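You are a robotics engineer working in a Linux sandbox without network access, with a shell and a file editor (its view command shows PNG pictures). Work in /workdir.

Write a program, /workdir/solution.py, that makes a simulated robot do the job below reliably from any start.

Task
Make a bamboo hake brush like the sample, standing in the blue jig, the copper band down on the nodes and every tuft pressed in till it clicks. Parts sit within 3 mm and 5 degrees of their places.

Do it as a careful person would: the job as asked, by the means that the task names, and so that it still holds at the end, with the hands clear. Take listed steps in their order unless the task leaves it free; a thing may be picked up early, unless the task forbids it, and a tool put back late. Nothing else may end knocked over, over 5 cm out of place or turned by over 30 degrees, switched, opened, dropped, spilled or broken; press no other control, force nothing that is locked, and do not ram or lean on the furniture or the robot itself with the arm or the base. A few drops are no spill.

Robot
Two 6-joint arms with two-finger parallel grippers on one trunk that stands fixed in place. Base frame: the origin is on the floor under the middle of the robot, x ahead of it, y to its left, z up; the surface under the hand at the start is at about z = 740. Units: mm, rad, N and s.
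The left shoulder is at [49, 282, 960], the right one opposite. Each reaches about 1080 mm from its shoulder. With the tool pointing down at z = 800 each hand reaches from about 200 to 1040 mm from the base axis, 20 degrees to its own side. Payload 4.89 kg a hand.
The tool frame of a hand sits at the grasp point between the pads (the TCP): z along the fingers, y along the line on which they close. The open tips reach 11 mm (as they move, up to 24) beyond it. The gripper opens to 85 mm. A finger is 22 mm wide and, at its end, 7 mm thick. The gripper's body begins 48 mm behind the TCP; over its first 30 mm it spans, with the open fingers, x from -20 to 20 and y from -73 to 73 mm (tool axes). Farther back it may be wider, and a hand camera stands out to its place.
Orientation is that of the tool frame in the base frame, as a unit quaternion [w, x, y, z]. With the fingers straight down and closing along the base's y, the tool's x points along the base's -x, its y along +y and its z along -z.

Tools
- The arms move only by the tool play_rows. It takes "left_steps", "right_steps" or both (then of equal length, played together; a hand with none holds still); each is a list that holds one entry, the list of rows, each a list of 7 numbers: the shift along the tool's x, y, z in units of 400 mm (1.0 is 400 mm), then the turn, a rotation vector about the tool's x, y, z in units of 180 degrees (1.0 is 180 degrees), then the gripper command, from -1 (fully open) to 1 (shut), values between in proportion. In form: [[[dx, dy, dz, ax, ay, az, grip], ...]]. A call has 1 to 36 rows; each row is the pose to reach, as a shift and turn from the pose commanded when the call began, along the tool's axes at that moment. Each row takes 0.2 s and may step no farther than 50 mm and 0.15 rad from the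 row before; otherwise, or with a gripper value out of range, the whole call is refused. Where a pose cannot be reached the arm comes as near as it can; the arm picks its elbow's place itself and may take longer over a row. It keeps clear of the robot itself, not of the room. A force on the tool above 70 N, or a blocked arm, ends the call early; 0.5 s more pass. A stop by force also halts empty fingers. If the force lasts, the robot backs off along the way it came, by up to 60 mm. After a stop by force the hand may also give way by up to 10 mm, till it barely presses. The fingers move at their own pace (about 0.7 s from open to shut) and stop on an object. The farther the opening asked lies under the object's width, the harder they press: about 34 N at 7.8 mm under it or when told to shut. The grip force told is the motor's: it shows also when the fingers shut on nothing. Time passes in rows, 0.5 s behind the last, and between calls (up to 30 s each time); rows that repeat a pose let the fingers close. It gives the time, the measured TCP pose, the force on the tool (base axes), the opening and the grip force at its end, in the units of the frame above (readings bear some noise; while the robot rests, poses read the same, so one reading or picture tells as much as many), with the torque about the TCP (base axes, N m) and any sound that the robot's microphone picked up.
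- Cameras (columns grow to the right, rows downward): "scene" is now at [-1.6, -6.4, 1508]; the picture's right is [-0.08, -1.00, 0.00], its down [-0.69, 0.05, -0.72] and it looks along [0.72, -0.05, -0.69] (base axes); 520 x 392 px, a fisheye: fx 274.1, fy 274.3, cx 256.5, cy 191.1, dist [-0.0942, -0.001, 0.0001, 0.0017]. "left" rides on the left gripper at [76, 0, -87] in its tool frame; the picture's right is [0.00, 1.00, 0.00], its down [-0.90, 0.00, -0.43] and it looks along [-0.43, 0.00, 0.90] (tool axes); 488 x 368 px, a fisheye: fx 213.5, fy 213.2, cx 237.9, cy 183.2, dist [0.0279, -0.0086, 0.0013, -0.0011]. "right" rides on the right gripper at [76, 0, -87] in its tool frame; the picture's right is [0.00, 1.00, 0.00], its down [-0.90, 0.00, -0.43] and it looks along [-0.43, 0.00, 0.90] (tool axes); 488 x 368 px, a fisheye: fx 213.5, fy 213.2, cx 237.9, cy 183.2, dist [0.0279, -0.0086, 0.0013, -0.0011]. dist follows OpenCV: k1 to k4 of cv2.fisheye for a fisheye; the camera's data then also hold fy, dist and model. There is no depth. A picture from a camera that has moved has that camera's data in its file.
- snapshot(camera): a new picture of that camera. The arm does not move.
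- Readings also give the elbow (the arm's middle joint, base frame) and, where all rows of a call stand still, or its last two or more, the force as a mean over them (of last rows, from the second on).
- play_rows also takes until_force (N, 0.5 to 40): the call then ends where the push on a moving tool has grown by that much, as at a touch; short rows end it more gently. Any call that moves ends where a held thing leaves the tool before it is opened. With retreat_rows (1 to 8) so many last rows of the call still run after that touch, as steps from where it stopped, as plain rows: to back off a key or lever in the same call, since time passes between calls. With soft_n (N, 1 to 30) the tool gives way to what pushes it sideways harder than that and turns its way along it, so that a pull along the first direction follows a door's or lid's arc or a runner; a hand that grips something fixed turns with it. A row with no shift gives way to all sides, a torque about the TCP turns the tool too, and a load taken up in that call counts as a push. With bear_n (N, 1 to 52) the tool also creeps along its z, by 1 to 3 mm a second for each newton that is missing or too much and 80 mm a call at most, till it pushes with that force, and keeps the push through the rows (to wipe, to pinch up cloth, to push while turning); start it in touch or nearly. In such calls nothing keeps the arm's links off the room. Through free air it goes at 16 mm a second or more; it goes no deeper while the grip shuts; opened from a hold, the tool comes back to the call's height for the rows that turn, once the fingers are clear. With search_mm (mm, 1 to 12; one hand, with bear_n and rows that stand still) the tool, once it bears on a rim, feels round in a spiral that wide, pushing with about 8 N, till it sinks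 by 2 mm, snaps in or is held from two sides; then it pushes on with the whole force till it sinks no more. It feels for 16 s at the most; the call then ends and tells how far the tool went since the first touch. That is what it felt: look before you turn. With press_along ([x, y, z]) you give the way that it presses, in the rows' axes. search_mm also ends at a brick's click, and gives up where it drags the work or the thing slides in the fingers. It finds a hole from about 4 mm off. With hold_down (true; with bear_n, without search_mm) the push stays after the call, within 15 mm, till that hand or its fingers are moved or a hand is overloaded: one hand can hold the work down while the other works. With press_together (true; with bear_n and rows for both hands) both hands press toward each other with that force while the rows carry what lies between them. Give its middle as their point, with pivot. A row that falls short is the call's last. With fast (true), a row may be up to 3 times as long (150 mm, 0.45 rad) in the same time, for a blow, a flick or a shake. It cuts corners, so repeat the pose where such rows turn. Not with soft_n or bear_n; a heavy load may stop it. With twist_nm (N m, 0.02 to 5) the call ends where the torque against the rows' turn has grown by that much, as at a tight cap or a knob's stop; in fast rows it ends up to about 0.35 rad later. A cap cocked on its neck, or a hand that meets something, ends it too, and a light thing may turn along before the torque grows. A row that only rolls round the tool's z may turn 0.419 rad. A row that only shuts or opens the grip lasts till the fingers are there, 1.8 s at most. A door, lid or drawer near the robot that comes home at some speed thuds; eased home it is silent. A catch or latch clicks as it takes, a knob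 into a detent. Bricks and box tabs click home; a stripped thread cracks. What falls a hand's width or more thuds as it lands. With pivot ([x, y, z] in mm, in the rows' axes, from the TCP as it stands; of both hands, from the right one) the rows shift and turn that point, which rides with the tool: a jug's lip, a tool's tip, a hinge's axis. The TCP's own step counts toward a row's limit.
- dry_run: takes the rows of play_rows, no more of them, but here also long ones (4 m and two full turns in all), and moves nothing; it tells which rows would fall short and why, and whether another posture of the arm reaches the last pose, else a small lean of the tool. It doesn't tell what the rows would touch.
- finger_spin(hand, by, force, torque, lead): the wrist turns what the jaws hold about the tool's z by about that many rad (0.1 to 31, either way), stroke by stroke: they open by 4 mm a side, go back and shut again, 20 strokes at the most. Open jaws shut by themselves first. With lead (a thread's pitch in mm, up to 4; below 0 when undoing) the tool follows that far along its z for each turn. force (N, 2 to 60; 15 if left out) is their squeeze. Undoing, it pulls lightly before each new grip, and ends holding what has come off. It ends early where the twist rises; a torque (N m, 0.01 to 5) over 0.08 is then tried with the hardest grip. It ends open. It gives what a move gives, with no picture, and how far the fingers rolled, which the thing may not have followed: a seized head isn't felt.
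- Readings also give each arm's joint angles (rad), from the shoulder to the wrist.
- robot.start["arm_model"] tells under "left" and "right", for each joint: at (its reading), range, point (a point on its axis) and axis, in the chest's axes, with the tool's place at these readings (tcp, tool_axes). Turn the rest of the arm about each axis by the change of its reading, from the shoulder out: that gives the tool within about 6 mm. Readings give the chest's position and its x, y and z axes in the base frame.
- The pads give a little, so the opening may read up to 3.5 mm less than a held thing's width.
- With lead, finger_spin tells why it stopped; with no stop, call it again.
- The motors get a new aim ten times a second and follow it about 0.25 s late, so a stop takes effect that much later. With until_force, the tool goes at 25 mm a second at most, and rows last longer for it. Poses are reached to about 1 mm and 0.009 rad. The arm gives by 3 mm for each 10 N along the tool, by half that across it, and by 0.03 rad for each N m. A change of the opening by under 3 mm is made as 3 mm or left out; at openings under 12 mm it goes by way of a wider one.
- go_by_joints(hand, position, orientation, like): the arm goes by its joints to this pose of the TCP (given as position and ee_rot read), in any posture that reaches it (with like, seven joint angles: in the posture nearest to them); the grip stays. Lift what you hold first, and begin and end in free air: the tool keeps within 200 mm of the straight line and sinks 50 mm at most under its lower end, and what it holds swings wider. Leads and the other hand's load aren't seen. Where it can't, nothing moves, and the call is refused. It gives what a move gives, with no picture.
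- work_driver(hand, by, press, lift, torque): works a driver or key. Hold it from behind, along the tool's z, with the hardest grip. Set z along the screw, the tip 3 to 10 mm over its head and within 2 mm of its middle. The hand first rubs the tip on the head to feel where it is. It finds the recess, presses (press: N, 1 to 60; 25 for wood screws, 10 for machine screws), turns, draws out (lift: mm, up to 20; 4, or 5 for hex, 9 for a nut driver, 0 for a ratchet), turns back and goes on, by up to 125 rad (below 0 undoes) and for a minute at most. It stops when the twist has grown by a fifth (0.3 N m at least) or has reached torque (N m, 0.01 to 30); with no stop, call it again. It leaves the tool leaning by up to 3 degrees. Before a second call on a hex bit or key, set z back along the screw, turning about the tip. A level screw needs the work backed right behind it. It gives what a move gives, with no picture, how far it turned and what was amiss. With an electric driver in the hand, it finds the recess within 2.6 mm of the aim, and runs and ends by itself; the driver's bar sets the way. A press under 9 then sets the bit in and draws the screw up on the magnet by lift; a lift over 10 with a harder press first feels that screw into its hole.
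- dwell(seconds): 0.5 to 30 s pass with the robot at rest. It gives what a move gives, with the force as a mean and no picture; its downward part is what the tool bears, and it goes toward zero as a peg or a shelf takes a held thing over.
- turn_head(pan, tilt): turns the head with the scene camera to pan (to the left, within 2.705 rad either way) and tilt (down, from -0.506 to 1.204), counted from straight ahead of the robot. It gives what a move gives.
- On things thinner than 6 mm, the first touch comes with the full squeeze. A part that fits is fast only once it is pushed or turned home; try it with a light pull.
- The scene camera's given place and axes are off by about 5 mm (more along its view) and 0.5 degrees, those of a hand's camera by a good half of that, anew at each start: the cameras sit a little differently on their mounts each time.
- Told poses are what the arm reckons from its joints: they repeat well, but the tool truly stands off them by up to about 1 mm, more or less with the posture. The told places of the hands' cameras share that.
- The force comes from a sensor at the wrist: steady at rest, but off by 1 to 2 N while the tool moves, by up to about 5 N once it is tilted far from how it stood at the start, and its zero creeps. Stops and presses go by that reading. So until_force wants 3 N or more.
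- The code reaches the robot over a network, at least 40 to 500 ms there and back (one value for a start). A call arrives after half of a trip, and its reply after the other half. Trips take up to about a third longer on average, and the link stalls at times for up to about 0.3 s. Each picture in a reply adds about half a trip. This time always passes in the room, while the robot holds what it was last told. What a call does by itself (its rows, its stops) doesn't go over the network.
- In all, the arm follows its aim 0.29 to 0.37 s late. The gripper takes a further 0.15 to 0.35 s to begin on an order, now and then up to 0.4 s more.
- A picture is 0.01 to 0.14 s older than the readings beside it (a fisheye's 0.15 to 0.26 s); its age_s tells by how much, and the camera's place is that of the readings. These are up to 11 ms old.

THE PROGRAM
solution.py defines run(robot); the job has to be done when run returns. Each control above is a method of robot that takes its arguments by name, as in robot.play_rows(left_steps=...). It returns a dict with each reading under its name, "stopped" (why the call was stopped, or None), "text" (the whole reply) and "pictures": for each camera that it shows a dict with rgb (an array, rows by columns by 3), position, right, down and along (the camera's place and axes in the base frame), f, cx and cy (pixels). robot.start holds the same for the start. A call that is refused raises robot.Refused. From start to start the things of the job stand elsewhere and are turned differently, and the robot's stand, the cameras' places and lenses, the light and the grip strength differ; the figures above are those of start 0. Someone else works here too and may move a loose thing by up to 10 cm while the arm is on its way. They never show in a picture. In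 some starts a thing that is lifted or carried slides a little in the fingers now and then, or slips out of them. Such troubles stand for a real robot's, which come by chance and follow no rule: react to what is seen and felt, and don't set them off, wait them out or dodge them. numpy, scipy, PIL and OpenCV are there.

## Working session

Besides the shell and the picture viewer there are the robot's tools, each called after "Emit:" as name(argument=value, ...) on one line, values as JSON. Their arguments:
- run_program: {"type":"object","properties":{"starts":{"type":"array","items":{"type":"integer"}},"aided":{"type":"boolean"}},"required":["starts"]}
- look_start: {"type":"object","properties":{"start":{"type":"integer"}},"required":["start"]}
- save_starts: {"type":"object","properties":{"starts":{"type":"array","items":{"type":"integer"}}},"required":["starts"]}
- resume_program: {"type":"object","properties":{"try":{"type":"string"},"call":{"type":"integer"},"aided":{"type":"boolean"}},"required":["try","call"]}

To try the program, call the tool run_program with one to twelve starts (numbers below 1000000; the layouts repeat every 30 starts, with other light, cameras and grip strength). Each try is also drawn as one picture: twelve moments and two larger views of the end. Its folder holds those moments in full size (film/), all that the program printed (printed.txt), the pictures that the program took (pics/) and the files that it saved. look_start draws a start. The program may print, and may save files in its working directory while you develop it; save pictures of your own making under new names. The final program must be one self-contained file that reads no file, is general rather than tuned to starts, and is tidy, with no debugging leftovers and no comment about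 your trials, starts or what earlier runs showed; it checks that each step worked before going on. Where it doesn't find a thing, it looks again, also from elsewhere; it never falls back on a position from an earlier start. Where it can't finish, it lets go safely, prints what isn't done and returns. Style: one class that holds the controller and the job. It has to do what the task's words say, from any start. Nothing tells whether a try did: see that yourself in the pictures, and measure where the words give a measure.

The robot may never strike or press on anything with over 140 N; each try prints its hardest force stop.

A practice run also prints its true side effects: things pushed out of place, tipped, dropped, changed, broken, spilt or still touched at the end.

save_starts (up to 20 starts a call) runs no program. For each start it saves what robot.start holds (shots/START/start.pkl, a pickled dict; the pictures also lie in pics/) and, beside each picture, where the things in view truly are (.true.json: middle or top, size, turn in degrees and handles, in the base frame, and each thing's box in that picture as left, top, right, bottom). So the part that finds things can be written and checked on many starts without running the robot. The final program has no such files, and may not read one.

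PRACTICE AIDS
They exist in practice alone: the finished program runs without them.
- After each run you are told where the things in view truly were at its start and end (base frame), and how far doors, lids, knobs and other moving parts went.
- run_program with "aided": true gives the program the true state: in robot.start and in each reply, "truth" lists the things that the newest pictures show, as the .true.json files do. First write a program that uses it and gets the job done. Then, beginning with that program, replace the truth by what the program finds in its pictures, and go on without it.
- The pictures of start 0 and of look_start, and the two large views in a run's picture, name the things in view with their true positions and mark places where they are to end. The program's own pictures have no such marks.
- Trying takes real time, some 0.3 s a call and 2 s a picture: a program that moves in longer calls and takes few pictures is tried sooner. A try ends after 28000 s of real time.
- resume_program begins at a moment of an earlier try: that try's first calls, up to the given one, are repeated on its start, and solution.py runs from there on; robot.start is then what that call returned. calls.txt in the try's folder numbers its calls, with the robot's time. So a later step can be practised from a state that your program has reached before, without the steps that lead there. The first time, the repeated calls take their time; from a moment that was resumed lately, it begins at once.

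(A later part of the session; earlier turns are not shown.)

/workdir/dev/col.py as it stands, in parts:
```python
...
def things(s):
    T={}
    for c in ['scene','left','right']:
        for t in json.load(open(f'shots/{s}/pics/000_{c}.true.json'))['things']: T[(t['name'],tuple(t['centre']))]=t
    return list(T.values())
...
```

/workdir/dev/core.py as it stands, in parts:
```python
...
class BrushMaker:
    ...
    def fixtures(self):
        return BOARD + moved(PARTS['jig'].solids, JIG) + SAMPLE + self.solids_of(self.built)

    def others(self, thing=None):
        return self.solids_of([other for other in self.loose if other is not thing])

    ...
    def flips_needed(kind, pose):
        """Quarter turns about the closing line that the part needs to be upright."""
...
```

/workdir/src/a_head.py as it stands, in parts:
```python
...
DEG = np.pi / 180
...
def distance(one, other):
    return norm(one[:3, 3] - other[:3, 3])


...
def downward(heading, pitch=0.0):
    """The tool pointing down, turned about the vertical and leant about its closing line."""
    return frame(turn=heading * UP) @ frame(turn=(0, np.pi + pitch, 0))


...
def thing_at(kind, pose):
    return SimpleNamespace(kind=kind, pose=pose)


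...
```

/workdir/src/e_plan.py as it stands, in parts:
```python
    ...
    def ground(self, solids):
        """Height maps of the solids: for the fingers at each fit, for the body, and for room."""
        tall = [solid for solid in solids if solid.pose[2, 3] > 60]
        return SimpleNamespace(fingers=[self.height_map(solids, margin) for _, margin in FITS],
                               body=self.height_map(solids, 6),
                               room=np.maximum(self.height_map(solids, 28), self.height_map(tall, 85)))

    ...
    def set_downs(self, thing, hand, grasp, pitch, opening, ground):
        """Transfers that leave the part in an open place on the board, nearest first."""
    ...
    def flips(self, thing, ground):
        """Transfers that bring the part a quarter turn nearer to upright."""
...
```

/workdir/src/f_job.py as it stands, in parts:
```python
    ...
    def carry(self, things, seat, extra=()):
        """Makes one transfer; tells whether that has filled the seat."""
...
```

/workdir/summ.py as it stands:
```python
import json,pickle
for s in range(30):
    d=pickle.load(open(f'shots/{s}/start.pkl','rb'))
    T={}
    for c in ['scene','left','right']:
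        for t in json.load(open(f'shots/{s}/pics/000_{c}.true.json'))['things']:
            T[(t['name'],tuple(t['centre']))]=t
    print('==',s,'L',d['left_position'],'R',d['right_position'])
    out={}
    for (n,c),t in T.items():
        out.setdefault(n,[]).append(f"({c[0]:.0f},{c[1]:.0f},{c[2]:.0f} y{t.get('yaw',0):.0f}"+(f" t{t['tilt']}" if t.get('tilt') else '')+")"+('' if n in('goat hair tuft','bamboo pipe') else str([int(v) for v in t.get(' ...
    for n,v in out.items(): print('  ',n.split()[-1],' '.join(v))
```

```bash
cd /workdir && cat src/e_plan.py
```

```text
    # ---- Planning ----

    def ground(self, solids):
        """Height maps of the solids: for the fingers at each fit, for the body, and for room."""
        tall = [solid for solid in solids if solid.pose[2, 3] > 60]
        return SimpleNamespace(fingers=[self.height_map(solids, margin) for _, margin in FITS],
                               body=self.height_map(solids, 6),
                               room=np.maximum(self.height_map(solids, 28), self.height_map(tall, 85)))

    def has_room(self, hand, tool, opening, fit, ground):
        reaches, _, wrist = self.posture(hand, tool)
        if opening not in self.skins:
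            solids = self.gripper(opening)
            self.skins[opening] = self.skin(solids[:4], 3), self.skin(solids[4:], 9)
        fingers, body = self.skins[opening]
        return (reaches and self.clearance(ground.fingers[fit], apply(tool, fingers)) > 1
                and self.clearance(ground.body, np.vstack([apply(tool, body), wrist])) > 5)

    def grasps(self, thing, ground, pitches, plain=False):
        """Ways to take the part, easiest first: hand, tool in the part's frame, pitch, opening."""
        kind, part = thing.kind, PARTS[thing.kind]
        level = self.levelled(kind, thing.pose)
        top, middle = self.half_height(kind, level), level[:3, 3]
        standing = top > 20
        if standing and part.solids[0].round:
            lines = [(heading * DEG, part.width) for heading in range(-180, 180, 15)]
        else:
            lines = [(np.arctan2(-sign * level[0, i], sign * level[1, i]), 2 * part.half[i])
                     for i in range(3) for sign in (1, -1)
                     if part.half[i] < 20 and abs(level[2, i]) < 0.5]
        depths = [min(part.depth, 2 * top - 1.5)]
        offsets = (0, 14, -14, 28, -28)
        if standing:
            depths, offsets = [part.depth, max(part.depth - 6, 12)], (0, 5, -5)
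        elif kind == 'tuft':
            middle, offsets = apply(level, 10 * UP), (0, 5, -5, 12, -12, 18, -18)

        usual = SEAT_HEADINGS[kind][0] * DEG if standing else heading_of(self.aim())
        hands = self.hands_for(middle)

        def effort(option):
            hand, (heading, _), pitch, offset, depth, fit = option
            return (8 * hands.index(hand) + abs(wrapped(heading - usual)) / 2 + pitches.index(pitch)
                    + abs(offset) / 4 + (depths[0] - depth) / 2 + 2.5 * fit)

        options = product(hands, lines, pitches, (0,) if plain else offsets, depths, range(len(FITS)))
        for hand, (heading, width), pitch, offset, depth, fit in sorted(options, key=effort):
            tool = downward(heading, pitch * DEG)
            pad = (0, 0, TIP - 10) if standing else (-7 * np.sign(round(tool[2, 0], 3)), 0, TIP - 3)
            position = middle + offset * downward(heading)[:3, 0] - tool[:3, :3] @ pad
            position[2] = level[2, 3] + top - depth - TIP * tool[2, 2] + 11 * abs(tool[2, 0])
            grasp = inv(level) @ placed(tool, position)
            opening = width + 2 * FITS[fit][0]
            if self.has_room(hand, thing.pose @ grasp, opening, fit, ground):
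                yield hand, grasp, pitch, opening

    def set_downs(self, thing, hand, grasp, pitch, opening, ground):
        """Transfers that leave the part in an open place on the board, nearest first."""
        spots = np.array(list(product(range(-140, 141, 20), range(-420, 421, 35), [0])), float)
        spots = spots[self.height_at(ground.room, spots) == 0]
        ranges = norm((spots - thing.pose[:3, 3])[:, :2], axis=1)
        start = heading_of(thing.pose @ grasp)
        headings = sorted(np.arange(-180, 180, 45) * DEG, key=lambda h: abs(wrapped(h - start)))
        outline = CORNERS * PARTS[thing.kind].half
        for spot, heading in product(spots[np.argsort(ranges + 500 * (ranges < 30))[:40]], headings):
            goal = downward(heading, pitch * DEG) @ inv(grasp)
            goal = placed(goal, spot + self.half_height(thing.kind, goal) * UP)
            if ((self.height_at(ground.room, apply(goal, outline)) <= 0).all()
                    and self.has_room(hand, goal @ grasp, opening, 0, ground)):
                yield Transfer(hand, grasp, opening, goal, False)

    def direct(self, thing, seat, ground):
        """A transfer straight into the seat, if there is one."""
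        if self.flips_needed(thing.kind, thing.pose):
            return None
        for hand, grasp, _, opening in self.grasps(thing, ground, (0,), plain=True):
            start = heading_of(thing.pose @ grasp)
            for heading in sorted(SEAT_HEADINGS[thing.kind], key=lambda h: abs(h * DEG - start)):
                goal = placed(downward(heading * DEG) @ inv(grasp), seat[:3, 3])
                if self.posture(hand, goal @ grasp)[0]:
                    return Transfer(hand, grasp, opening, goal, True)
        return None

    def flips(self, thing, ground):
        """Transfers that bring the part a quarter turn nearer to upright."""
        needed = self.flips_needed(thing.kind, thing.pose)
        grasps = self.grasps(thing, ground, (-45, -60, 45, 30, -30, 60)) if needed else ()
        for hand, grasp, pitch, opening in islice(grasps, 30):
            after = pitch - 90 * np.sign(pitch)
            if self.flips_needed(thing.kind, downward(0, after * DEG) @ inv(grasp)) < needed:
                yield from islice(self.set_downs(thing, hand, grasp, after, opening, ground), 6)

    def shifts(self, thing, ground):
        """Transfers that only move the part to an open place."""
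        for way in islice(self.grasps(thing, ground, (0, 20, -20, 35, -35, 50, -50)), 6):
            yield from islice(self.set_downs(thing, *way, ground), 24)

    def route(self, thing, seat, ground, first=True):
        """The first transfer on a way that ends with the part in its seat, or None."""
        transfer = self.direct(thing, seat, ground)
        if transfer:
            return transfer
        for transfer in chain(islice(self.flips(thing, ground), 12),
                              self.shifts(thing, ground) if first else ()):
            if self.route(thing_at(thing.kind, transfer.goal), seat, ground, False):
                return transfer
        return None

    def choose(self, things, seat, extra=()):
        """One of the things and its next transfer; failing that, a neighbour to move away."""
        grounds = [self.ground(self.fixtures() + self.others(thing) + list(extra)) for thing in things]
        direct = [(thing, self.direct(thing, seat, ground)) for thing, ground in zip(things, grounds)]
        direct = [(thing, transfer) for thing, transfer in direct if transfer]
        if direct:
            return min(direct, key=lambda pair: distance(pair[0].pose, seat) - 100 * pair[1].opening)
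        for thing, ground in zip(things, grounds):
            transfer = self.route(thing, seat, ground)
            if transfer:
                return thing, transfer
        for thing in things:
            for other in sorted(self.loose, key=lambda other: distance(other.pose, thing.pose)):
                if other is not thing and distance(other.pose, thing.pose) < 110:
                    ground = self.ground(self.fixtures() + self.others(other) + list(extra))
                    for transfer in self.shifts(other, ground):
                        if distance(transfer.goal, thing.pose) > 70:
                            return other, transfer
        raise RuntimeError(f'no room to take a {things[0].kind}')
```

```bash
cd /workdir && cat src/f_job.py; cat dev/wrap.py dev/off.py dev/t4.py
```

```text
    # ---- Getting to know the bench ----

    def shift_board(self, jig):
        """Moves the working hand's idea of the board to a jig seen at this pose."""
        yaw = wrapped(2 * np.arctan2(jig[1, 0], jig[0, 0])) / 2
        self.board[self.hand] = self.board[self.hand] @ frame(jig[:3, 3] - JIG[:3, 3], yaw * UP)

    def find_jig(self):
        for x, y in ((-40, 60), (-40, -120), (-40, 260), (-220, 60), (80, 60), (-220, 300)):
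            self.travel(self.camera_over((x, y * SIDES[self.hand], 320), 0), 85)
            jigs = self.find('jig', [self.look()], [], [])
            if jigs:
                self.shift_board(jigs[0].pose)
                self.board = dict.fromkeys(SIDES, self.board[self.hand])
                return
        raise RuntimeError('the jig is nowhere to be seen')

    def calibrate(self):
        """Learns from the jig how the hand's camera sits and where this arm reckons the board."""
        hand, side = self.hand, SIDES[self.hand]
        views = []
        for heading, height in ((90, 290), (90, 172), (0, 172), (-90, 172)):
            self.travel(self.camera_over((0, 0, height), side * heading * DEG), 85)
            views.append(self.look())

        over = placed(self.aim(), (26, 0, 26 + TIP + 9))
        self.travel(over, 0)
        if not self.play(self.path((nudged(over, -20 * UP), 1.6)), touch=4):
            raise RuntimeError('the jig was not felt where it was seen')
        self.shift_board(nudged(JIG, (self.tool()[2, 3] - 26 - SHUT_TIP) * UP))

        def model(view, values):
            return (self.eye(view) @ frame(values[:3], values[3:6] / 100),
                    nudged(JIG, (*values[6:8], 0), values[8] / 100 * UP))

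        ways = np.diag([1, 1, 1, 0, 0, 0.01])[[0, 1, 2, 5]]
        poses = [self.align(self.judge('jig', [JIG], [view], BOARD), JIG, ways) for view in views]
        for _ in range(3):
            matches = [(view, self.match_edges(view, 'jig', pose, BOARD))
                       for view, pose in zip(views, poses)]
            if min(len(match[0]) for _, match in matches) < 80:
                raise RuntimeError("the jig's edges are not clear to see")
            values = self.solve(model, matches, [4, 4, 4, 0.7, 0.7, 0.7, 9, 9, 3])
            self.mount[hand] = self.mount[hand] @ frame(values[:3], values[3:6] / 100)
            self.shift_board(model(views[0], values)[1])
            poses = [JIG] * len(views)
        return views

    def look_from(self, x, y):
        """A wide picture from over this place, if a hand can get there."""
        for hand, heading in product(self.hands_for(np.array([x, y, 0])), (0, 90, -90)):
            tool = self.camera_over((x, y, 300), heading * DEG)
            if self.posture(hand, tool)[0]:
                self.use(hand)
                self.travel(tool, 85)
                return [self.look()]
        return []

    def take_stock(self, views, hints=()):
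        """Renews the list of loose parts from the pictures; tells whether none is missing."""
        heights = self.height_map(BOARD + moved(PARTS['jig'].solids, JIG), 0)
        complete = True
        for kind in ('band', 'bar', 'tuft', 'pipe'):
            wanted = PARTS[kind].count - sum(thing.kind == kind for thing in self.built)
            former = [thing for thing in self.loose if thing.kind == kind]
            self.loose = [thing for thing in self.loose if thing.kind != kind]
            if wanted:
                poses = [thing.pose for thing in former]
                poses += [pose for name, pose in RACK_SLOTS + list(hints) if name == kind]
                found = self.find(kind, views, poses, self.fixtures() + self.others(), heights)
                found += [thing for thing in former
                          if all(distance(thing.pose, other.pose) > 15 for other in found)
                          and all(norm((self.eye(view) - thing.pose)[:2, 3]) > 150 for view in views)]
                self.loose += found[:wanted]
                complete &= len(found) >= wanted
        return complete

    def search(self, near, hints=(), views=()):
        """Looks from more and more places round this one until every loose part is found."""
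        views = list(views)
        places = sorted(product((-170, -70, 50), range(-440, 441, 110)),
                        key=lambda place: np.hypot(place[0] + 30 - near[0], place[1] - near[1]))
        for place in places[:2] + places[2::2]:
            views += self.look_from(*place)
            if len(views) > 1 and self.take_stock(views[-5:], hints):
                return
        raise RuntimeError('a part is nowhere to be seen')

    def survey(self):
        self.find_jig()
        self.unexplored = [box('wood', (0, 0, 0), (900, 1200, 57)),
                           box('wood', (-40, 244, 0), (10, 106, 125))]
        views = []
        for hand, side in SIDES.items():
            self.use(hand)
            views += self.calibrate()[:1]
            views += self.look_from(-60, 110 * side) + self.look_from(-60, 330 * side)
        if not self.take_stock(views):
            self.search((0, 0), views=views)
        self.unexplored = []

    # ---- Handling a part ----

    def look_down_on(self, thing, heading):
        """A close picture from straight above the thing, or from as near to that as is possible."""
        x, y, z = thing.pose[:3, 3]
        top = z + self.half_height(thing.kind, thing.pose)
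        for share in (1, 0.6, 0.3, 0):
            tool = self.camera_over((x, y, top + 130), heading, share)
            if self.posture(self.hand, tool)[0]:
                break
        heights = self.height_map(self.fixtures() + self.others(), 9)
        gap = self.clearance(heights, apply(tool, self.skin(self.gripper(45), 12))) - 11
        self.travel(nudged(tool, max(-gap, 0) * UP), 45)
        return self.look()

    def pick(self, thing, transfer):
        kind, part, grasp = thing.kind, PARTS[thing.kind], transfer.grasp
        self.use(transfer.hand)
        planned = thing.pose
        views = [self.look_down_on(thing, heading_of(planned @ grasp))]
        self.measure(thing, views)
        self.travel(nudged(thing.pose @ grasp, (part.depth + 14) * UP), transfer.opening)
        views.append(self.look())
        self.measure(thing, views)
        if distance(thing.pose, planned) > 5:
            return False

        tool = thing.pose @ grasp
        over = placed(tool, (*tool[:2, 3], self.aim()[2, 3] - 6))
        if self.play(self.path((over, 5), (tool, 5), (tool, 5)), touch=5):
            raise RuntimeError(f'the fingers met something on their way to the {kind}')
        miss = apply(inv(self.tool()), tool[:3, 3]) * (1, 0, 1)
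        self.set_opening(0)
        width = transfer.opening - 2 * FITS[0][0], transfer.opening - 2 * FITS[-1][0]
        if not width[0] - 4 < self.width() < width[1] + 2:
            self.set_opening(transfer.opening)
            raise RuntimeError(f'the fingers did not close on the {kind}')
        self.loose = [other for other in self.loose if other is not thing]
        self.held = SimpleNamespace(kind=kind, pose=frame(miss) @ inv(grasp), width=self.width(),
                                    opening=transfer.opening)
        return True

    def check_held(self, view):
        """Measures how the part sits in the fingers, and gives its pose."""
        kind, tool = self.held.kind, self.tool()
        expected = tool @ self.held.pose
        x, y, z = tool[:3, :3].T
        swing = y / PARTS[kind].half.max()
        arm = expected[:3, 3] - apply(tool, (TIP - 10) * UP)
        ways = np.array([[*x, 0, 0, 0], [*z, 0, 0, 0], [*np.cross(swing, arm), *swing], [*y, 0, 0, 0]])
        around = self.fixtures() + self.others()
        rough = self.align(self.judge(kind, [expected], [view], around), expected, ways[:3], (2, 1, 0.5))
        pose = self.sharpen(kind, expected, rough, [view], around, ways, (3, 3, 3, 0.7))
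        corners = CORNERS * PARTS[kind].half
        if norm(apply(pose, corners) - apply(expected, corners), axis=1).max() < 2.5:
            pose = self.sharpen(kind, expected, expected, [view], around, ways, (0.3, 0.3, 0.2, 0.3))
        self.held.pose = inv(tool) @ pose
        return pose

    def hover(self, goal, offset):
        """Holds the part, turned like the goal, at an offset from it; gives a picture and its pose."""
        for _ in range(3):
            self.travel(nudged(goal, offset) @ inv(self.held.pose))
            view = self.look()
            pose = self.check_held(view)
            if norm(turn_of(pose @ inv(goal))) < 1.2 * DEG:
                break
        return view, pose

    def let_go(self):
        """Eases off whatever the part presses on, opens the fingers and gives the part."""
        held, self.held = self.held, None
        thing = thing_at(held.kind, self.tool() @ held.pose)
        eased = nudged(self.aim(), np.clip(self.force()[2] - 2, 0, 20) / 2 * UP)
        self.play([eased] * 2)
        self.set_opening(held.opening)
        return thing

    def set_down(self, goal):
        _, pose = self.hover(goal, 14 * UP)
        down = nudged(self.aim(), goal[:3, 3] - pose[:3, 3])
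        self.play(self.path((nudged(down, 3 * UP), 5), (nudged(down, -6 * UP), 1)), touch=3)
        thing = self.let_go()
        thing.pose = placed(goal, (*thing.pose[:2, 3], goal[2, 3]))
        self.loose.append(thing)

    def target(self, kind, seat, view):
        """Where the seat truly is, going by the parts that are already in place."""
        position = seat[:3, 3].copy()
        pipes = [thing for thing in self.built if thing.kind == 'pipe']
        if kind == 'pipe':
            holes = apply(self.built[0].pose, np.outer(ROW, (0, 1, 0)))
            position[:2] = min(holes, key=lambda hole: abs(hole[1] - position[1]))[:2]
        elif kind == 'band':
            position[:2] = np.mean([pipe.pose[:2, 3] for pipe in pipes], 0)
        elif kind == 'tuft':
            pipe = min(pipes, key=lambda thing: distance(thing.pose, seat))
            self.remeasure(pipe, view)
            position[:2] = apply(pipe.pose, 60 * UP)[:2]
        return position

    def remeasure(self, thing, view):
        """Updates where a part stands in the brush; a pipe may lean about its foot."""
        self.built = [other for other in self.built if other is not thing] + [thing]
        around = self.fixtures()[:-len(PARTS[thing.kind].solids)]
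        self.built.sort(key=lambda other: other.order)
        if self.held:
            around += moved(PARTS[self.held.kind].solids, self.tool() @ self.held.pose)
        ways = self.freedoms(thing.kind, thing.pose)
        if thing.kind == 'pipe':
            ways = np.array([[0.5, 0, 0, 0, 1 / 120, 0], [0, 0.5, 0, -1 / 120, 0, 0]])
        verdict = self.judge(thing.kind, [thing.pose], [view], around)
        pose = self.align(verdict, thing.pose, ways, (1, 0.5))
        thing.pose = self.sharpen(thing.kind, thing.pose, pose, [view], around, ways, [1.2] * len(ways))
        return verdict(thing.pose)[1]

    def insert(self, home):
        """Lowers the part to the tool pose at which it is home, feeling round if it is stopped."""
        entry = PARTS[self.held.kind].entry
        calm = self.force()
        probes = iter(PROBES)
        shift = np.zeros(3)
        for _ in range(len(PROBES)):
            end = nudged(home, shift)
            over = nudged(end, (entry + 2.5) * UP)
            lift = placed(over, (*self.aim()[:2, 3], max(over[2, 3], self.aim()[2, 3])))
            way = self.path((lift, 5), (over, 5), (over, 5), (nudged(end, (entry - 3) * UP), 1.6),
                            (nudged(end, 4 * UP), 5), (nudged(end, -6 * UP), 1.6))
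            self.play(way, touch=4)
            if 3.5 < self.tool()[2, 3] - home[2, 3] < entry - 1:
                self.play(self.path((nudged(end, -4 * UP), 2)), touch=7)
            if self.tool()[2, 3] - home[2, 3] < 3.5:
                return
            push = (self.force() - calm) * (1, 1, 0)
            if norm(push) > 1.3:
                shift = shift + 0.8 * push / norm(push)
            else:
                shift = home[:3, :2] @ next(probes) * (1, 1, 0)
        raise RuntimeError(f'the {self.held.kind} does not go in')

    def press(self, clicks):
        """Pushes the tuft until it clicks."""
        for force in (17, 24, 30):
            if self.clicks == clicks:
                self.play(self.path((nudged(self.aim(), -18 * UP), 1.6)), touch=force - max(self.force()[2], 0))
        if self.clicks == clicks:
            raise RuntimeError('the tuft does not click')

    def seat(self, goal):
        kind, part = self.held.kind, PARTS[self.held.kind]
        beside = (goal @ inv(self.held.pose))[:3, 0] * part.aside
        view, pose = self.hover(goal, (part.entry + part.hover) * UP + beside)
        foot = pose[:3, 3] - part.half[2] * pose[:3, 2] * np.sign(pose[2, 2])
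        clicks = self.clicks
        self.insert(nudged(self.aim(), self.target(kind, goal, view) - part.half[2] * UP - foot))
        if kind == 'tuft':
            self.press(clicks)
        thing = self.let_go()
        thing.pose = placed(goal, (*thing.pose[:2, 3], goal[2, 3]))
        thing.order = len(self.built)
        self.built.append(thing)

    # ---- The job ----

    def put_aside(self):
        """Sets what the hand holds down in an open place."""
        thing = thing_at(self.held.kind, self.tool() @ self.held.pose)
        level = self.levelled(thing.kind, thing.pose)
        tool = level @ inv(self.held.pose)
        pitch = np.arctan2(tool[2, 0], -tool[2, 2]) / DEG
        ground = self.ground(self.fixtures() + self.others())
        for transfer in self.set_downs(thing, self.hand, inv(self.held.pose), pitch, self.held.opening, ground):
            return self.set_down(transfer.goal)
        raise RuntimeError(f'no open place for the {thing.kind}')

    def persist(self, step, hints=()):
        """Repeats the step until it says that it is done, taking stock anew after any trouble."""
        lost = None
        for _ in range(16):
            try:
                if self.held:
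                    self.put_aside()
                elif lost is not None:
                    self.search(lost, hints)
                lost = None
                if step():
                    return
            except RuntimeError as trouble:
                print(f'Trouble: {trouble}.')
                lost = self.tool()[:2, 3]
        raise RuntimeError('too much has gone wrong')

    def carry(self, things, seat, extra=()):
        """Makes one transfer; tells whether that has filled the seat."""
        thing, transfer = self.choose(things, seat, extra)
        if not self.pick(thing, transfer):
            return False
        if transfer.final:
            self.seat(transfer.goal)
        else:
            self.set_down(transfer.goal)
        return transfer.final

    def ready_tufts(self):
        """Stands up or moves a tuft that could not be taken once the brush is in the way."""
        seat = SEATS[-1][1]
        ground = self.ground(self.fixtures() + BRUSH)
        awkward = [thing for thing in self.loose
                   if thing.kind == 'tuft' and not self.direct(thing, seat, ground)]
        if awkward:
            self.carry(awkward, seat, BRUSH)
        return not awkward

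    def fill(self, kind, seat):
        things = [thing for thing in self.loose if thing.kind == kind]
        if not things:
            raise RuntimeError(f'no {kind} is known')
        return self.carry(things, seat)

    def inspect(self, things):
        """Looks down on parts that were just put in, and notes how they stand."""
        view = self.look_down_on(things[len(things) // 2], heading_of(self.aim()))
        for thing in things:
            if self.remeasure(thing, view) < 0.45:
                raise RuntimeError(f'a {thing.kind} is not in its place')

    def make_brush(self):
        self.survey()
        self.persist(self.ready_tufts)
        for number, (kind, seat) in enumerate(SEATS):
            self.persist(lambda: self.fill(kind, seat), [(kind, seat)])
            if number in (0, 5):
                self.inspect([thing for thing in self.built if thing.kind == kind])

    def withdraw(self):
        """Lets go of anything still held and takes both hands out of the way."""
        for step in (lambda: self.held and self.put_aside(), self.park):
            try:
                step()
            except RuntimeError as trouble:
                print(f'Trouble: {trouble}.')

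    def run(self):
        try:
            self.make_brush()
            print('The brush is made.')
        except (RuntimeError, self.robot.Refused) as trouble:
            missing = ', '.join(kind for kind, _ in SEATS[len(self.built):])
            print(f'Not finished: {trouble}. Still to be put in: {missing or "nothing"}.')
        self.withdraw()


def run(robot):
    BrushMaker(robot).run()


# ======== practice-only logging wrapper ========
import pickle, time, traceback
np.set_printoptions(suppress=True, precision=2, linewidth=220)
NAMES = {'bar': 'butt bar', 'pipe': 'bamboo pipe', 'band': 'copper band', 'tuft': 'hair tuft'}
def _d(p): return '%s z%s y%.1f' % (np.round(p[:3, 3], 2), np.round(p[:3, 2], 3), np.rad2deg(np.arctan2(p[1, 1], p[0, 1])))
class Proxy:
    def __init__(s, r, m): s.r, s.m, s.start, s.Refused, s.n = r, m, r.start, r.Refused, 0
    def play_rows(s, **k):
        s.n += 1; r = s.r.play_rows(**k); s.m.truth = r.get('truth'); h = s.m.hand
        s.m.calls.append((s.n, h, {q: v for q, v in r.items() if q not in ('pictures',)}, k))
        extra = [l for l in r['text'].split('\n') if l.startswith('heard')]
        if extra: s.m.say('   ', extra)
        return r
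    def snapshot(s, **k):
        s.n += 1; r = s.r.snapshot(**k); s.m.truth = r.get('truth'); return r
class Dev(BrushMaker):
    def __init__(s, robot):
        s.truth = None; s.calls = []; s.views = []; s.events = []; s.t0 = time.time(); s.tag = ''
        BrushMaker.__init__(s, Proxy(robot, s))
    def say(s, *a): print('%6.1f #%d' % (s.reading['time'], s.robot.n), *a, flush=True)
    def true(s, kind, pose):
        c = [t for t in (s.truth or []) if NAMES.get(kind, 'jig') in t['name']]
        if not c: return ''
        p = (s.board[s.hand] @ pose)[:3, 3]; t = min(c, key=lambda t: norm(t['centre'] - p))
        return ' | est-true %s yaw %s tilt %s' % (np.round(p - t['centre'], 1), t.get('yaw'), t.get('tilt'))
    def look(s):
        v = BrushMaker.look(s); v.id = len(s.views); h = s.hand
        s.views.append(dict(id=v.id, call=s.robot.n, hand=h, shot=v.lens, reading={q: w for q, w in s.reading.items() if q not in ('pictures', 'arm_model')}, truth=s.truth,
                            held=s.held and dict(vars(s.held)), loose=[(t.kind, t.pose) for t in s.loose], built=[(t.kind, t.pose) for t in s.built], by=traceback.extract_stack()[-2].name, board=s.board[h], mount=s.mount[h]))
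        return v
    def calibrate(s):
        r = BrushMaker.calibrate(s); h = s.hand
        s.say('calibrated', h, 'mount', s.mount[h][:3, 3], turn_of(s.mount[h]) / DEG, 'board', s.board[h][:3, 3], turn_of(s.board[h])[2] / DEG, s.true('jig', JIG)); return r
    def take_stock(s, views, hints=()):
        t = time.process_time(); r = BrushMaker.take_stock(s, views, hints); s.say('stock', r, 'views', [v.id for v in views], 'cpu %.1f' % (time.process_time() - t))
        for q in s.loose: print('        ', q.kind, _d(q.pose), s.true(q.kind, q.pose))
        return r
    def choose(s, *a):
        t = time.process_time(); th, tr = BrushMaker.choose(s, *a); g = th.pose @ tr.grasp; e = tr.goal @ tr.grasp
        s.say('CHOOSE', th.kind, _d(th.pose), tr.hand, 'head %.0f pitch %.0f open %.1f' % (heading_of(g) / DEG, np.arcsin(g[2, 0]) / DEG, tr.opening), 'final' if tr.final else 'to %s head %.0f pitch %.0f' % (_d(tr.goal), heading_of(e) / DEG, np.arcsin(e[2, 0]) / DEG), 'cpu %.1f' % (time.process_time() - t)); return th, tr
    def measure(s, th, views):
        p = th.pose
        try: BrushMaker.measure(s, th, views)
        finally: s.events.append(('measure', th.kind, p, th.pose, [v.id for v in views])); s.say('  measure', [v.id for v in views], 'moved', th.pose[:3, 3] - p[:3, 3], _d(th.pose), s.true(th.kind, th.pose))
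    def pick(s, th, tr):
        r = BrushMaker.pick(s, th, tr); s.say('  picked', r, 'w', s.width(), s.reading[s.hand + '_grip_force'], s.true(th.kind, s.tool() @ s.held.pose) if r else ''); return r
    def check_held(s, v):
        p = s.held.pose; r = BrushMaker.check_held(s, v); q = s.held.pose; s.events.append(('held', s.held.kind, p, q, v.id))
        s.say('  held', v.id, 'shift', q[:3, 3] - p[:3, 3], 'turn', turn_of(q @ inv(p)) / DEG, 'w', s.width(), s.true(s.held.kind, r)); return r
    def remeasure(s, th, v):
        p = th.pose; r = BrushMaker.remeasure(s, th, v); s.events.append(('remeasure', th.kind, p, th.pose, v.id)); e = PARTS[th.kind].half[2] * UP
        s.say('  remeasure', v.id, th.kind, 'share %.2f' % r, 'top', apply(th.pose, e), 'moved', apply(th.pose, e) - apply(p, e), s.true(th.kind, th.pose)); return r
    def insert(s, home):
        s.home = home
        try: return BrushMaker.insert(s, home)
        finally: s.home = None
    def play(s, poses, openings=None, touch=None):
        r = BrushMaker.play(s, poses, openings, touch); home = getattr(s, 'home', None)
        if touch and s.held: s.say('    touch', touch, r, 'tool', s.tool()[:3, 3] - (home[:3, 3] if home is not None else 0), 'F', s.force(), s.true(s.held.kind, s.tool() @ s.held.pose))
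        return r
    def let_go(s):
        r = BrushMaker.let_go(s); s.say('  let go', _d(r.pose), s.true(r.kind, r.pose), 'real %.0f' % (time.time() - s.t0)); return r
def run(robot):
    m = Dev(robot)
    try: m.run()
    except Exception: traceback.print_exc(file=__import__('sys').stdout)
    m.say('end, real %.0f' % (time.time() - m.t0))
    pickle.dump(dict(views=m.views, events=m.events, calls=m.calls, board=m.board, mount=m.mount), open('log.pkl', 'wb'))
import sys,pickle,json,time,os; sys.path.insert(0,'dev')
import numpy as np, cv2
src=''.join(open('src/'+f).read() for f in sorted(os.listdir('src')) if f.endswith('.py'))
open('dev/core.py','w').write(src)
from core import *
from cam import loadpic, gam
from mont import mont
np.set_printoptions(suppress=True,precision=2,linewidth=200)
a=np.deg2rad(25.5); CAMT=np.eye(4); CAMT[:3,:3]=np.array([[0,1,0],[-np.cos(a),0,-np.sin(a)],[-np.sin(a),0,np.cos(a)]]).T; CAMT[:3,3]=[76.4,0,-87.5]
class Fake:
    def __init__(s): s.start=pickle.load(open('shots/0/start.pkl','rb')); s.shot=None
    def snapshot(s,camera): return {'pictures':{camera:s.shot}}
def maker():
    m=BrushMaker(Fake()); m.reading=dict(m.reading); m.unexplored=[]; return m
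def view(m,hand,shot,width=85,reading=None):
    m.hand=hand; m.robot.shot=shot
    if reading is not None: m.reading=dict(m.reading,**reading)
    else:
        c=np.eye(4); c[:3,:3]=np.c_[shot['right'],shot['down'],shot['along']]; c[:3,3]=shot['position']; t=c@inv(CAMT)
        q=Rotation.from_matrix(t[:3,:3]).as_quat()
        m.reading[hand+'_position']=t[:3,3]; m.reading[hand+'_ee_rot']=[q[3],*q[:3]]; m.reading[hand+'_grip_width']=width
    v=m.look(); v.tool=m.tool(); return v
def start0():
    m=maker()
    m.board={'left':frame((649.9,-15,749)),'right':frame((650.8,-14.6,749))}
    M0={'left':[5.0,-0.73,1.3,0.06,0.1,0.1],'right':[-0.8,0,-4.45,-0.2,-0.23,-0.5]}
    m.mount={h:frame(M0[h][:3],np.array(M0[h][3:])/100) for h in M0}
    return m
def old(m,run,name,width=85):
    return view(m,name.split('_')[1],loadpic(f'runs/00{run}_start0/pics/{name}.png'),width)
def overlay(m,v,solids,scale=2,crop=None,g=.7):
    h,w=v.light.shape; x0,y0,x1,y1=crop or (0,0,w,h)
    im=gam(cv2.resize(v.lens['rgb'][y0:y1,x0:x1],None,fx=scale,fy=scale,interpolation=cv2.INTER_CUBIC),g)
    X,Y=np.meshgrid((np.arange(im.shape[1])+.5)/scale-.5+x0,(np.arange(im.shape[0])+.5)/scale-.5+y0)
    eye=m.eye(v); idx=m.trace(solids,eye[:3,3],m.rays(v,eye,np.stack([X,Y],-1).reshape(-1,2)))[1].reshape(X.shape)
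    e=(idx!=np.roll(idx,1,0))|(idx!=np.roll(idx,1,1)); im[e]=(im[e]*.4+np.array([0,255,255])*.6).astype(np.uint8)
    return im
PAL={'wood':(210,170,110),'table':(130,160,130),'iron':(0,0,255),'walnut':(120,0,160),'copper':(255,120,0),'bamboo':(255,255,0),'red':(255,0,0),'hair':(255,255,255),'hand':(50,50,50)}
def classes(v):
    return np.clip(sum(v.chance[k][...,None]*np.array(PAL[k]) for k in PAL),0,255).astype(np.uint8)
def desc(t):
    p=t.pose if hasattr(t,'pose') else t
    return '%s %s z-axis %s yaw %.1f'%(getattr(t,'kind',''),np.round(p[:3,3],2),np.round(p[:3,2],3),np.rad2deg(np.arctan2(p[1,1],p[0,1])))
from off import *
from col import things
for s in range(30):
    m=maker(); T=things(s); B=[t for t in T if 'sample' in t['name']][0]['centre']; J=np.array([B[0]-120,B[1]+305,749.])
    m.board={h:frame(J) for h in SIDES}; m.hand='right'; m.aims['right']=m.board['right']@m.camera_over((-60,-330,300),0)
    for t in T:
        k={'walnut butt bar':'bar','bamboo pipe':'pipe','copper band':'band','goat hair tuft':'tuft'}.get(t['name'])
        if not k: continue
        p=np.array(t['centre'])-J
        if k in('bar','band'): R=frame(turn=(t['yaw']-90)*DEG*UP)
        elif t.get('tilt',0)>45: R=frame(turn=t['yaw']*DEG*UP)@frame(turn=(np.pi/2,0,0)); p[2]=6.8
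        else: R=np.eye(4); p[2]+=.5*(k=='tuft')
        if k=='band': p[2]=7.5
        m.loose.append(thing_at(k,placed(R,p)))
    out=[]; t0=time.time()
    def carry(things,seat,extra=()):
        th,tr=m.choose(things,seat,extra); g=th.pose@tr.grasp; e=tr.goal@tr.grasp; m.hand=tr.hand; m.aims[tr.hand]=m.board[tr.hand]@e
        out.append('%s%s%.0f/%.0f/%.0f'%(th.kind[:3],tr.hand[0].upper(),heading_of(g)/DEG,np.arcsin(g[2,0])/DEG,tr.opening)+('' if tr.final else '>(%.0f,%.0f,%.0f)%.0f/%.0f'%(*tr.goal[:3,3],heading_of(e)/DEG,np.arcsin(e[2,0])/DEG)))
        th.pose=tr.goal
        if tr.final: m.loose=[x for x in m.loose if x is not th]; m.built.append(th)
        return tr.final
    m.carry=carry
    try:
        for i in range(9):
            if m.ready_tufts(): break
        for k,seat in SEATS:
            for i in range(6):
                if m.fill(k,seat): break
    except RuntimeError as e: out.append('FAIL '+str(e))
    print(s,'%.1fs'%(time.time()-t0),' '.join(o for o in out if o!='pipL-90/0/29'))
```

```bash
cd /workdir && python3 - <<'EOF'
import re
p='src/e_plan.py'; s=open(p).read()
a=s.index("    def flips(self"); 
s=s[:a]+'''    def flips(self, thing, now, later):
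        """Transfers that bring the part a quarter turn nearer to upright."""
        needed = self.flips_needed(thing.kind, thing.pose)
        grasps = self.grasps(thing, now, (-45, -60, 45, 30, -30, 60)) if needed else ()
        for hand, grasp, pitch, opening in islice(grasps, 30):
            after = pitch - 90 * np.sign(pitch)
            if self.flips_needed(thing.kind, downward(0, after * DEG) @ inv(grasp)) < needed:
                yield from islice(self.set_downs(thing, hand, grasp, after, opening, later), 6)

    def shifts(self, thing, now, later):
        """Transfers that only move the part to an open place."""
        for way in islice(self.grasps(thing, now, (0, 20, -20, 35, -35, 50, -50)), 6):
            yield from islice(self.set_downs(thing, *way, later), 24)

    def route(self, thing, seat, now, later):
        """The first transfer on a way that ends with the part in its seat, or None."""
        transfer = self.direct(thing, seat, later)
        if transfer:
            return transfer
        for transfer in chain(islice(self.flips(thing, now or later, later), 12),
                              self.shifts(thing, now, later) if now else ()):
            if self.route(thing_at(thing.kind, transfer.goal), seat, None, later):
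                return transfer
        return None

    def choose(self, things, seat, coming=()):
        """One of the things and its next transfer; failing that, a neighbour to move away.

        The solids that are coming will stand in the way of all but this transfer.
        """
        def grounds(thing):
            solids = self.fixtures() + self.others(thing)
            now = self.ground(solids)
            return now, self.ground(solids + coming) if coming else now

        maps = [grounds(thing) for thing in things]
        direct = [(thing, self.direct(thing, seat, later)) for thing, (_, later) in zip(things, maps)]
        direct = [(thing, transfer) for thing, transfer in direct if transfer]
        if direct:
            return min(direct, key=lambda pair: distance(pair[0].pose, seat) - 100 * pair[1].opening)
        for thing, (now, later) in zip(things, maps):
            transfer = self.route(thing, seat, now, later)
            if transfer:
                return thing, transfer
        for thing in things:
            for other in sorted(self.loose, key=lambda other: distance(other.pose, thing.pose)):
                if other is not thing and distance(other.pose, thing.pose) < 110:
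                    for transfer in self.shifts(other, *grounds(other)):
                        if distance(transfer.goal, thing.pose) > 110:
                            return other, transfer
        raise RuntimeError(f'no room to take a {things[0].kind}')
'''
open(p,'w').write(s)
p='src/f_job.py'; s=open(p).read()
s=s.replace("def carry(self, things, seat, extra=()):","def carry(self, things, seat, coming=()):").replace("self.choose(things, seat, extra)","self.choose(things, seat, coming)")
open(p,'w').write(s)
EOF
python3 dev/t4.py; python3 summ.py | head -80
```

```text
0 1.1s tufR90/-0/30>(-120,-315,24)90/-0 FAIL no room to take a tuft
1 0.9s barR10/-0/40 pipL-90/-0/29 pipL-90/-0/29 pipL-90/-0/29 pipL-90/-0/29 pipL-90/-0/29 banL-54/-0/39 tufR90/-0/30 tufR15/-0/30 tufR90/-0/30 tufR120/-0/30 tufR90/-0/30
2 1.3s pipL-90/-0/29>(-140,210,60)-90/-0 pipL-90/-0/29>(-100,105,60)-90/-0 barL-97/-0/40 pipL-90/-0/29 pipL-90/-0/29 pipL-90/-0/29 pipL-90/-0/29 pipL-90/-0/29 banR-106/-0/39 tufR90/-0/30 tufR90/-0/30 tufR90/-0/30 tufR90/-0/30 tufR90/-0/30
3 0.9s barR88/-0/40 pipL-90/-0/29 pipL-90/-0/29 pipL-90/-0/29 pipL-90/-0/29 pipL-90/-0/29 banR24/-0/39 tufR90/-0/30 tufR90/-0/30 tufR90/-0/30 tufR90/-0/30 tufR90/-0/30
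4 1.0s barL62/20/40>(80,175,14)90/20 barL90/-0/40 pipL-90/-0/29 pipL-90/-0/29 pipL-90/-0/29 pipL-90/-0/29 pipL-90/-0/29 banL-134/-0/39 tufR90/-0/30 tufR90/-0/30 tufR90/-0/30 tufR90/-0/30 tufR90/-0/30
5 0.9s barL13/-0/40 pipL-90/-0/29 pipL-90/-0/29 pipL-90/-0/29 pipL-90/-0/29 pipL-90/-0/29 banR-61/-0/39 tufR90/-0/30 tufR90/-0/30 tufR90/-0/30 tufR90/-0/30 tufR90/-0/30
6 1.7s tufR75/20/30>(-100,-385,7)135/20 tufR-45/30/30>(-100,-420,25)-45/-60 barR34/-0/40 pipL-90/-0/29 pipL-90/-0/29 pipL-90/-0/29 pipL-90/-0/29 pipL-90/-0/29 banR32/-0/39 tufR75/-0/30 tufR90/-0/30 tufR90/-0/30 tufR90/-0/30 tufR90/-0/30
7 1.1s tufR-4/-45/30>(-120,-315,24)-45/45 barL-61/-0/40 pipL-90/-0/29 pipL-90/-0/29 pipL-90/-0/29 pipL-90/-0/29 pipL-90/-0/29 banR20/-0/39 tufR90/-0/30 tufR90/-0/30 tufR90/-0/30 tufR90/-0/30 tufR90/-0/30
8 1.5s tufR-86/35/30>(-100,-140,7)-90/35 tufR-90/-30/30>(-100,-175,25)-135/60 barR161/-0/40 pipL-90/-0/29 pipL-90/-0/29 pipL-90/-0/29 pipL-90/-0/29 pipL-90/-0/29 banR-118/-0/39 tufR90/-0/30 tufR90/-0/30 tufR90/-0/30 tufR90/-0/30 tufR90/-0/30
9 1.0s barL-15/-0/40 pipL-90/-0/29 pipL-90/-0/29 pipL-90/-0/29 pipL-90/-0/29 pipL-90/-0/29 banR-86/-0/39 tufR90/-0/30 tufR90/-0/30 tufR90/-0/30 tufR90/-0/30 tufR90/-0/30
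10 1.0s barR-66/-0/40 pipL-90/-0/29 pipL-90/-0/29 pipL-90/-0/29 pipL-90/-0/29 pipL-90/-0/29 banL-157/-0/39 tufL90/-0/30 tufR90/-0/30 tufR90/-0/30 tufR90/-0/30 tufR90/-0/30
11 1.0s barL61/-0/40 pipL-90/-0/29 pipL-90/-0/29 pipL-90/-0/29 pipL-90/-0/29 pipL-90/-0/29 banL-102/-0/39 tufR90/-0/30 tufR90/-0/30 tufR90/-0/30 tufR90/-0/30 tufR90/-0/30
12 1.6s tufR-77/35/21>(-120,-140,7)-45/35 tufR-45/-30/30>(-120,-175,25)-45/60 barR24/-0/40 pipL-90/-0/29 pipL-90/-0/29 pipL-90/-0/29 pipL-90/-0/29 pipL-90/-0/29 banL-72/-0/39 tufL30/-0/30 tufL60/-0/30 tufL90/-0/30 tufR90/-0/30 tufR90/-0/30
13 1.0s barL-50/-0/40 pipL-90/-0/29 pipL-90/-0/29 pipL-90/-0/29 pipL-90/-0/29 pipL-90/-0/29 banR3/-0/39 tufR90/-0/30 tufR90/-0/30 tufR90/-0/30 tufR90/-0/30 tufR90/-0/30
14 1.0s barR-10/-0/40 pipL-90/-0/29 pipL-90/-0/29 pipL-90/-0/29 pipL-90/-0/29 pipL-90/-0/29 banR33/-0/39 tufR90/-0/30 tufR90/-0/30 tufR90/-0/30 tufR90/-0/30 tufR90/-0/30
15 1.0s barR-62/-0/40 pipL-90/-0/29 pipL-90/-0/29 pipL-90/-0/29 pipL-90/-0/29 pipL-90/-0/29 banR3/-0/39 tufR90/-0/30 tufR90/-0/30 tufR90/-0/30 tufR90/-0/30 tufR90/-0/30
16 1.0s barR38/-0/40 pipL-90/-0/29 pipL-90/-0/29 pipL-90/-0/29 pipL-90/-0/29 pipL-90/-0/29 banL-109/-0/39 tufL90/-0/30 tufL90/-0/30 tufL90/-0/30 tufR90/-0/30 tufR90/-0/30
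17 1.0s barR22/-0/40 pipR-90/-0/29 pipR-90/-0/29 pipL-90/-0/29 pipL-90/-0/29 pipL-90/-0/29 banL7/-0/39 tufR90/-0/30 tufR90/-0/30 tufR90/-0/30 tufR105/-0/30 tufR90/-0/30
18 1.7s tufR86/-0/30>(-120,-105,7)-90/-0 tufR-90/30/30>(-120,-140,25)-45/-60 barR-97/-0/40 pipL-90/-0/29 pipL-90/-0/29 pipL-90/-0/29 pipL-90/-0/29 pipL-90/-0/29 banR-37/-0/39 tufR60/-0/30 tufR90/-0/30 tufR90/-0/30 tufR90/-0/30 tufR90/-0/30
19 1.1s barL-84/35/40>(100,210,14)-135/35 barL-135/-0/40 pipL-90/-0/29 pipL-90/-0/29 pipL-90/-0/29 pipL-90/-0/29 pipL-90/-0/29 banL-90/-0/39 tufL30/-0/30 tufL90/-0/30 tufR90/-0/30 tufR90/-0/30 tufR90/-0/30
20 1.0s barL37/-0/40 pipL-90/-0/29 pipL-90/-0/29 pipL-90/-0/29 pipL-90/-0/29 pipL-90/-0/29 banR-19/-0/39 tufR90/-0/30 tufR45/-0/30 tufR90/-0/30 tufR90/-0/30 tufR90/-0/30
21 1.3s tufR15/-0/30>(-120,-70,24)-0/-0 barR88/-0/40 pipR-90/-0/29 pipR-90/-0/29 pipL-90/-0/29 pipL-90/-0/29 pipL-90/-0/29 banR34/-0/39 tufR90/-0/30 tufR90/-0/30 tufR90/-0/30 tufR90/-0/30 tufR90/-0/30
22 1.0s barR1/-0/40 pipR-90/-0/29 pipR-90/-0/29 pipL-90/-0/29 pipL-90/-0/29 pipL-90/-0/29 banR-10/-0/39 tufR75/-0/30 tufR90/-0/30 tufR90/-0/30 tufR90/-0/30 tufR90/-0/30
23 1.0s barL-40/-0/40 pipL-90/-0/29 pipL-90/-0/29 pipL-90/-0/29 pipL-90/-0/29 pipL-90/-0/29 banR-40/-0/39 tufR90/-0/30 tufR90/-0/30 tufR90/-0/30 tufR90/-0/30 tufR90/-0/30
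24 1.0s barR86/-0/40 pipR-90/-0/29 pipL-90/-0/29 pipL-90/-0/29 pipL-90/-0/29 pipL-90/-0/29 banL-87/-0/39 tufL90/-0/30 tufR90/-0/30 tufR90/-0/30 tufR90/-0/30 tufR90/-0/30
25 1.5s tufR-87/-0/30>(-100,-105,7)-90/-0 tufR-90/-30/30>(-100,-140,25)-90/60 barL-87/-0/40 pipL-90/-0/29 pipL-90/-0/29 pipL-90/-0/29 pipL-90/-0/29 pipL-90/-0/29 banL-4/-0/39 tufL45/-0/30 tufL90/-0/30 tufR90/-0/30 tufR90/-0/30 tufR90/-0/30
26 2.1s tufR103/-30/30>(-100,-140,25)0/60 tufR90/-0/30>(-140,-175,24)90/-0 tufR90/-0/30>(-100,-210,25)90/-0 FAIL no room to take a tuft
27 1.0s barR-90/-0/34 pipL-90/-0/29 pipL-90/-0/29 pipL-90/-0/29 pipL-90/-0/29 pipL-90/-0/29 banL-97/-0/39 tufL45/-0/30 tufR90/-0/30 tufR105/-0/30 tufR90/-0/30 tufR90/-0/30
28 1.1s barR-14/-0/40 pipR-90/-0/29 pipL-90/-0/29 pipL-90/-0/29 pipL-90/-0/29 pipL-90/-0/29 banR-59/20/39>(60,-140,8)0/20 banR0/-0/39 tufR75/-0/30 tufR90/-0/30 tufR90/-0/30 tufR90/-0/30 tufR90/-0/30
29 1.0s barL-68/50/40>(80,210,14)-90/50 barL-90/-0/40 pipL-90/-0/29 pipL-90/-0/29 pipL-90/-0/29 pipL-90/-0/29 pipL-90/-0/29 banR-17/-0/39 tufR90/-0/30 tufR90/-0/30 tufR90/-0/30 tufR90/-0/30 tufR90/-0/30
== 0 L [625.0, 240.6, 1026.7] R [540.8, -309.3, 1019.8]
   bar (794,-99,763 y-153)[92, 24, 28]
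   pipe (610,325,813 y-90) (610,277,813 y-90) (610,229,813 y-90) (610,181,813 y-90) (610,133,813 y-90)
   band (714,-192,756 y-139)[90, 23, 15]
   tuft (570,-348,773 y123) (527,-37,773 y-169) (523,-74,773 y-157) (606,-410,756 y-10 t88) (587,-419,773 y93)
   brush (770,-320,835 y-90)[92, 24, 164]
   jig (650,-15,762 y-90)[150, 80, 26]
   board (650,-15,758 y-90)[900, 340, 37]
   smock (689,582,772 y0)[]
== 1 L [646.6, 350.9, 1032.5] R [540.0, -150.1, 1097.2]
   bar (808,49,763 y-170)[92, 24, 28]
   pipe (610,375,813 y-90) (610,327,813 y-90) (610,279,813 y-90) (610,231,813 y-90) (610,183,813 y-90)
   band (793,184,756 y-54)[90, 23, 15]
   tuft (610,-113,780 y-90) (575,-363,773 y-109) (582,-302,773 y180) (611,-372,773 y-142) (610,-305,780 y-90)
   brush (770,-270,835 y-90)[92, 24, 164]
   smock (689,632,772 y0)[]
   jig (650,35,762 y-90)[150, 80, 26]
   board (650,35,758 y-90)[900, 340, 37]
== 2 L [543.0, 140.2, 1015.3] R [638.2, -324.1, 1019.6]
   bar (669,115,763 y-97)[92, 24, 28]
   pipe (610,275,813 y-90) (610,227,813 y-90) (610,179,813 y-90) (610,131,813 y-90) (610,83,813 y-90)
   band (778,-128,756 y-106)[90, 23, 15]
   tuft (542,-95,773 y13) (577,-388,773 y176) (610,-309,780 y-90) (608,-448,773 y127) (614,-491,773 y-144)
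   brush (770,-370,835 y-90)[92, 24, 164]
   jig (650,-65,762 y-90)[150, 80, 26]
   board (650,-65,758 y-90)[900, 340, 37]
== 3 L [625.4, 252.2, 1086.9] R [666.9, -316.4, 1032.1]
   bar (857,-31,763 y88)[92, 24, 28]
   pipe (660,325,813 y-90) (660,277,813 y-90) (660,229,813 y-90) (660,181,813 y-90) (660,133,813 y-90)
   band (777,-140,756 y-156)[90, 23, 15]
   tuft (646,-451,773 y41) (622,-345,773 y-63) (660,-259,780 y-90) (635,-398,773 y149) (615,-96,773 y-81)
   brush (820,-320,835 y-90)[92, 24, 164]
   jig (700,-15,762 y-90)[150, 80, 26]
   board (700,-15,758 y-90)[900, 340, 37]
== 4 L [571.5, 332.6, 1073.7] R [601.4, -185.4, 1073.1]
   bar (683,165,763 y-118)[92, 24, 28]
   pipe (610,325,813 y-90) (610,277,813 y-90) (610,229,813 y-90) (610,181,813 y-90) (610,133,813 y-90)
   band (783,-8,756 y46)[90, 23, 15]
   tuft (606,-408,773 y-37) (610,-211,780 y-90) (610,-259,780 y-90) (610,-307,780 y-90) (610,-355,780 y-90)
   brush (770,-320,835 y-90)[92, 24, 164]
   jig (650,-15,762 y-90)[150, 80, 26]
   board (650,-15,758 y-90)[900, 340, 37]
   smock (689,582,772 y0)[]
== 5 L [549.6, 256.4, 1025.1] R [503.3, -245.9, 1088.9]
   bar (858,223,763 y-167)[92, 24, 28]
   pipe (660,375,813 y-90) (660,327,813 y-90) (660,279,813 y-90) (660,231,813 y-90) (660,183,813 y-90)
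   band (831,-131,756 y-61)[90, 23, 15]
   tuft (602,-38,773 y154) (656,-344,773 y-94) (628,-293,773 y-62) (660,-257,780 y-90) (647,-404,773 y35)
   jig (700,35,762 y-90)[150, 80, 26]
   board (700,35,758 y-90)[900, 340, 37]
   brush (820,-270,835 y-90)[92, 24, 164]
== 6 L [523.8, 199.7, 1070.7] R [621.7, -267.5, 1001.0]
   bar (850,8,763 y34)[92, 24, 28]
   pipe (660,375,813 y-90) (660,327,813 y-90) (660,279,813 y-90) (660,231,813 y-90) (660,183,813 y-90)
   band (834,-89,756 y32)[90, 23, 15]
   tuft (591,6,773 y-85) (628,-32,773 y-44) (595,-53,773 y77) (634,-361,756 y-15 t88) (648,-404,773 y-17)
   brush (820,-270,835 y-90)[92, 24, 164]
   jig (700,35,762 y-90)[150, 80, 26]
   board (700,35,758 y-90)[900, 340, 37]
== 7 L [586.4, 277.6, 1072.7] R [717.0, -362.4, 1007.7]
   bar (863,107,763 y119)[92, 24, 28]
   pipe (710,375,813 y-90) (710,327,813 y-90) (710,279,813 y-90) (710,231,813 y-90) (710,183,813 y-90)
   band (855,-91,756 y-160)[90, 23, 15]
   tuft (710,-113,780 y-90) (710,-161,780 y-90) (697,-347,773 y89) (675,-383,773 y105) (657,-309,756 y-94 t88)
   brush (870,-270,835 y-90)[92, 24, 164]
   jig (750,35,762 y-90)[150, 80, 26]
   board (750,35,758 y-90)[900, 340, 37]
== 8 L [576.7, 226.8, 1083.0] R [511.3, -229.6, 1094.5]
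   bar (710,115,763 y-19)[92, 24, 28]
   pipe (610,325,813 y-90) (610,277,813 y-90) (610,229,813 y-90) (610,181,813 y-90) (610,133,813 y-90)
   band (722,-210,756 y-118)[90, 23, 15]
   tuft (563,-94,773 y70) (597,-108,756 y-176 t88) (610,-259,780 y-90) (580,-372,773 y30) (612,-394,773 y104)
   brush (770,-320,835 y-90)[92, 24, 164]
   jig (650,-15,762 y-90)[150, 80, 26]
   board (650,-15,758 y-90)[900, 340, 37]
== 9 L [534.1, 170.9, 1080.5] R [522.0, -204.0, 1101.0]
   bar (846,130,763 y165)[92, 24, 28]
   pipe (660,275,813 y-90) (660,227,813 y-90) (660,179,813 y-90) (660,131,813 y-90) (660,83,813 y-90)
   band (842,-96,756 y-86)[90, 23, 15]
   tuft (568,-132,773 y85) (660,-261,780 y-90) (647,-176,773 y54) (635,-435,773 y1) (660,-405,780 y-90)
```

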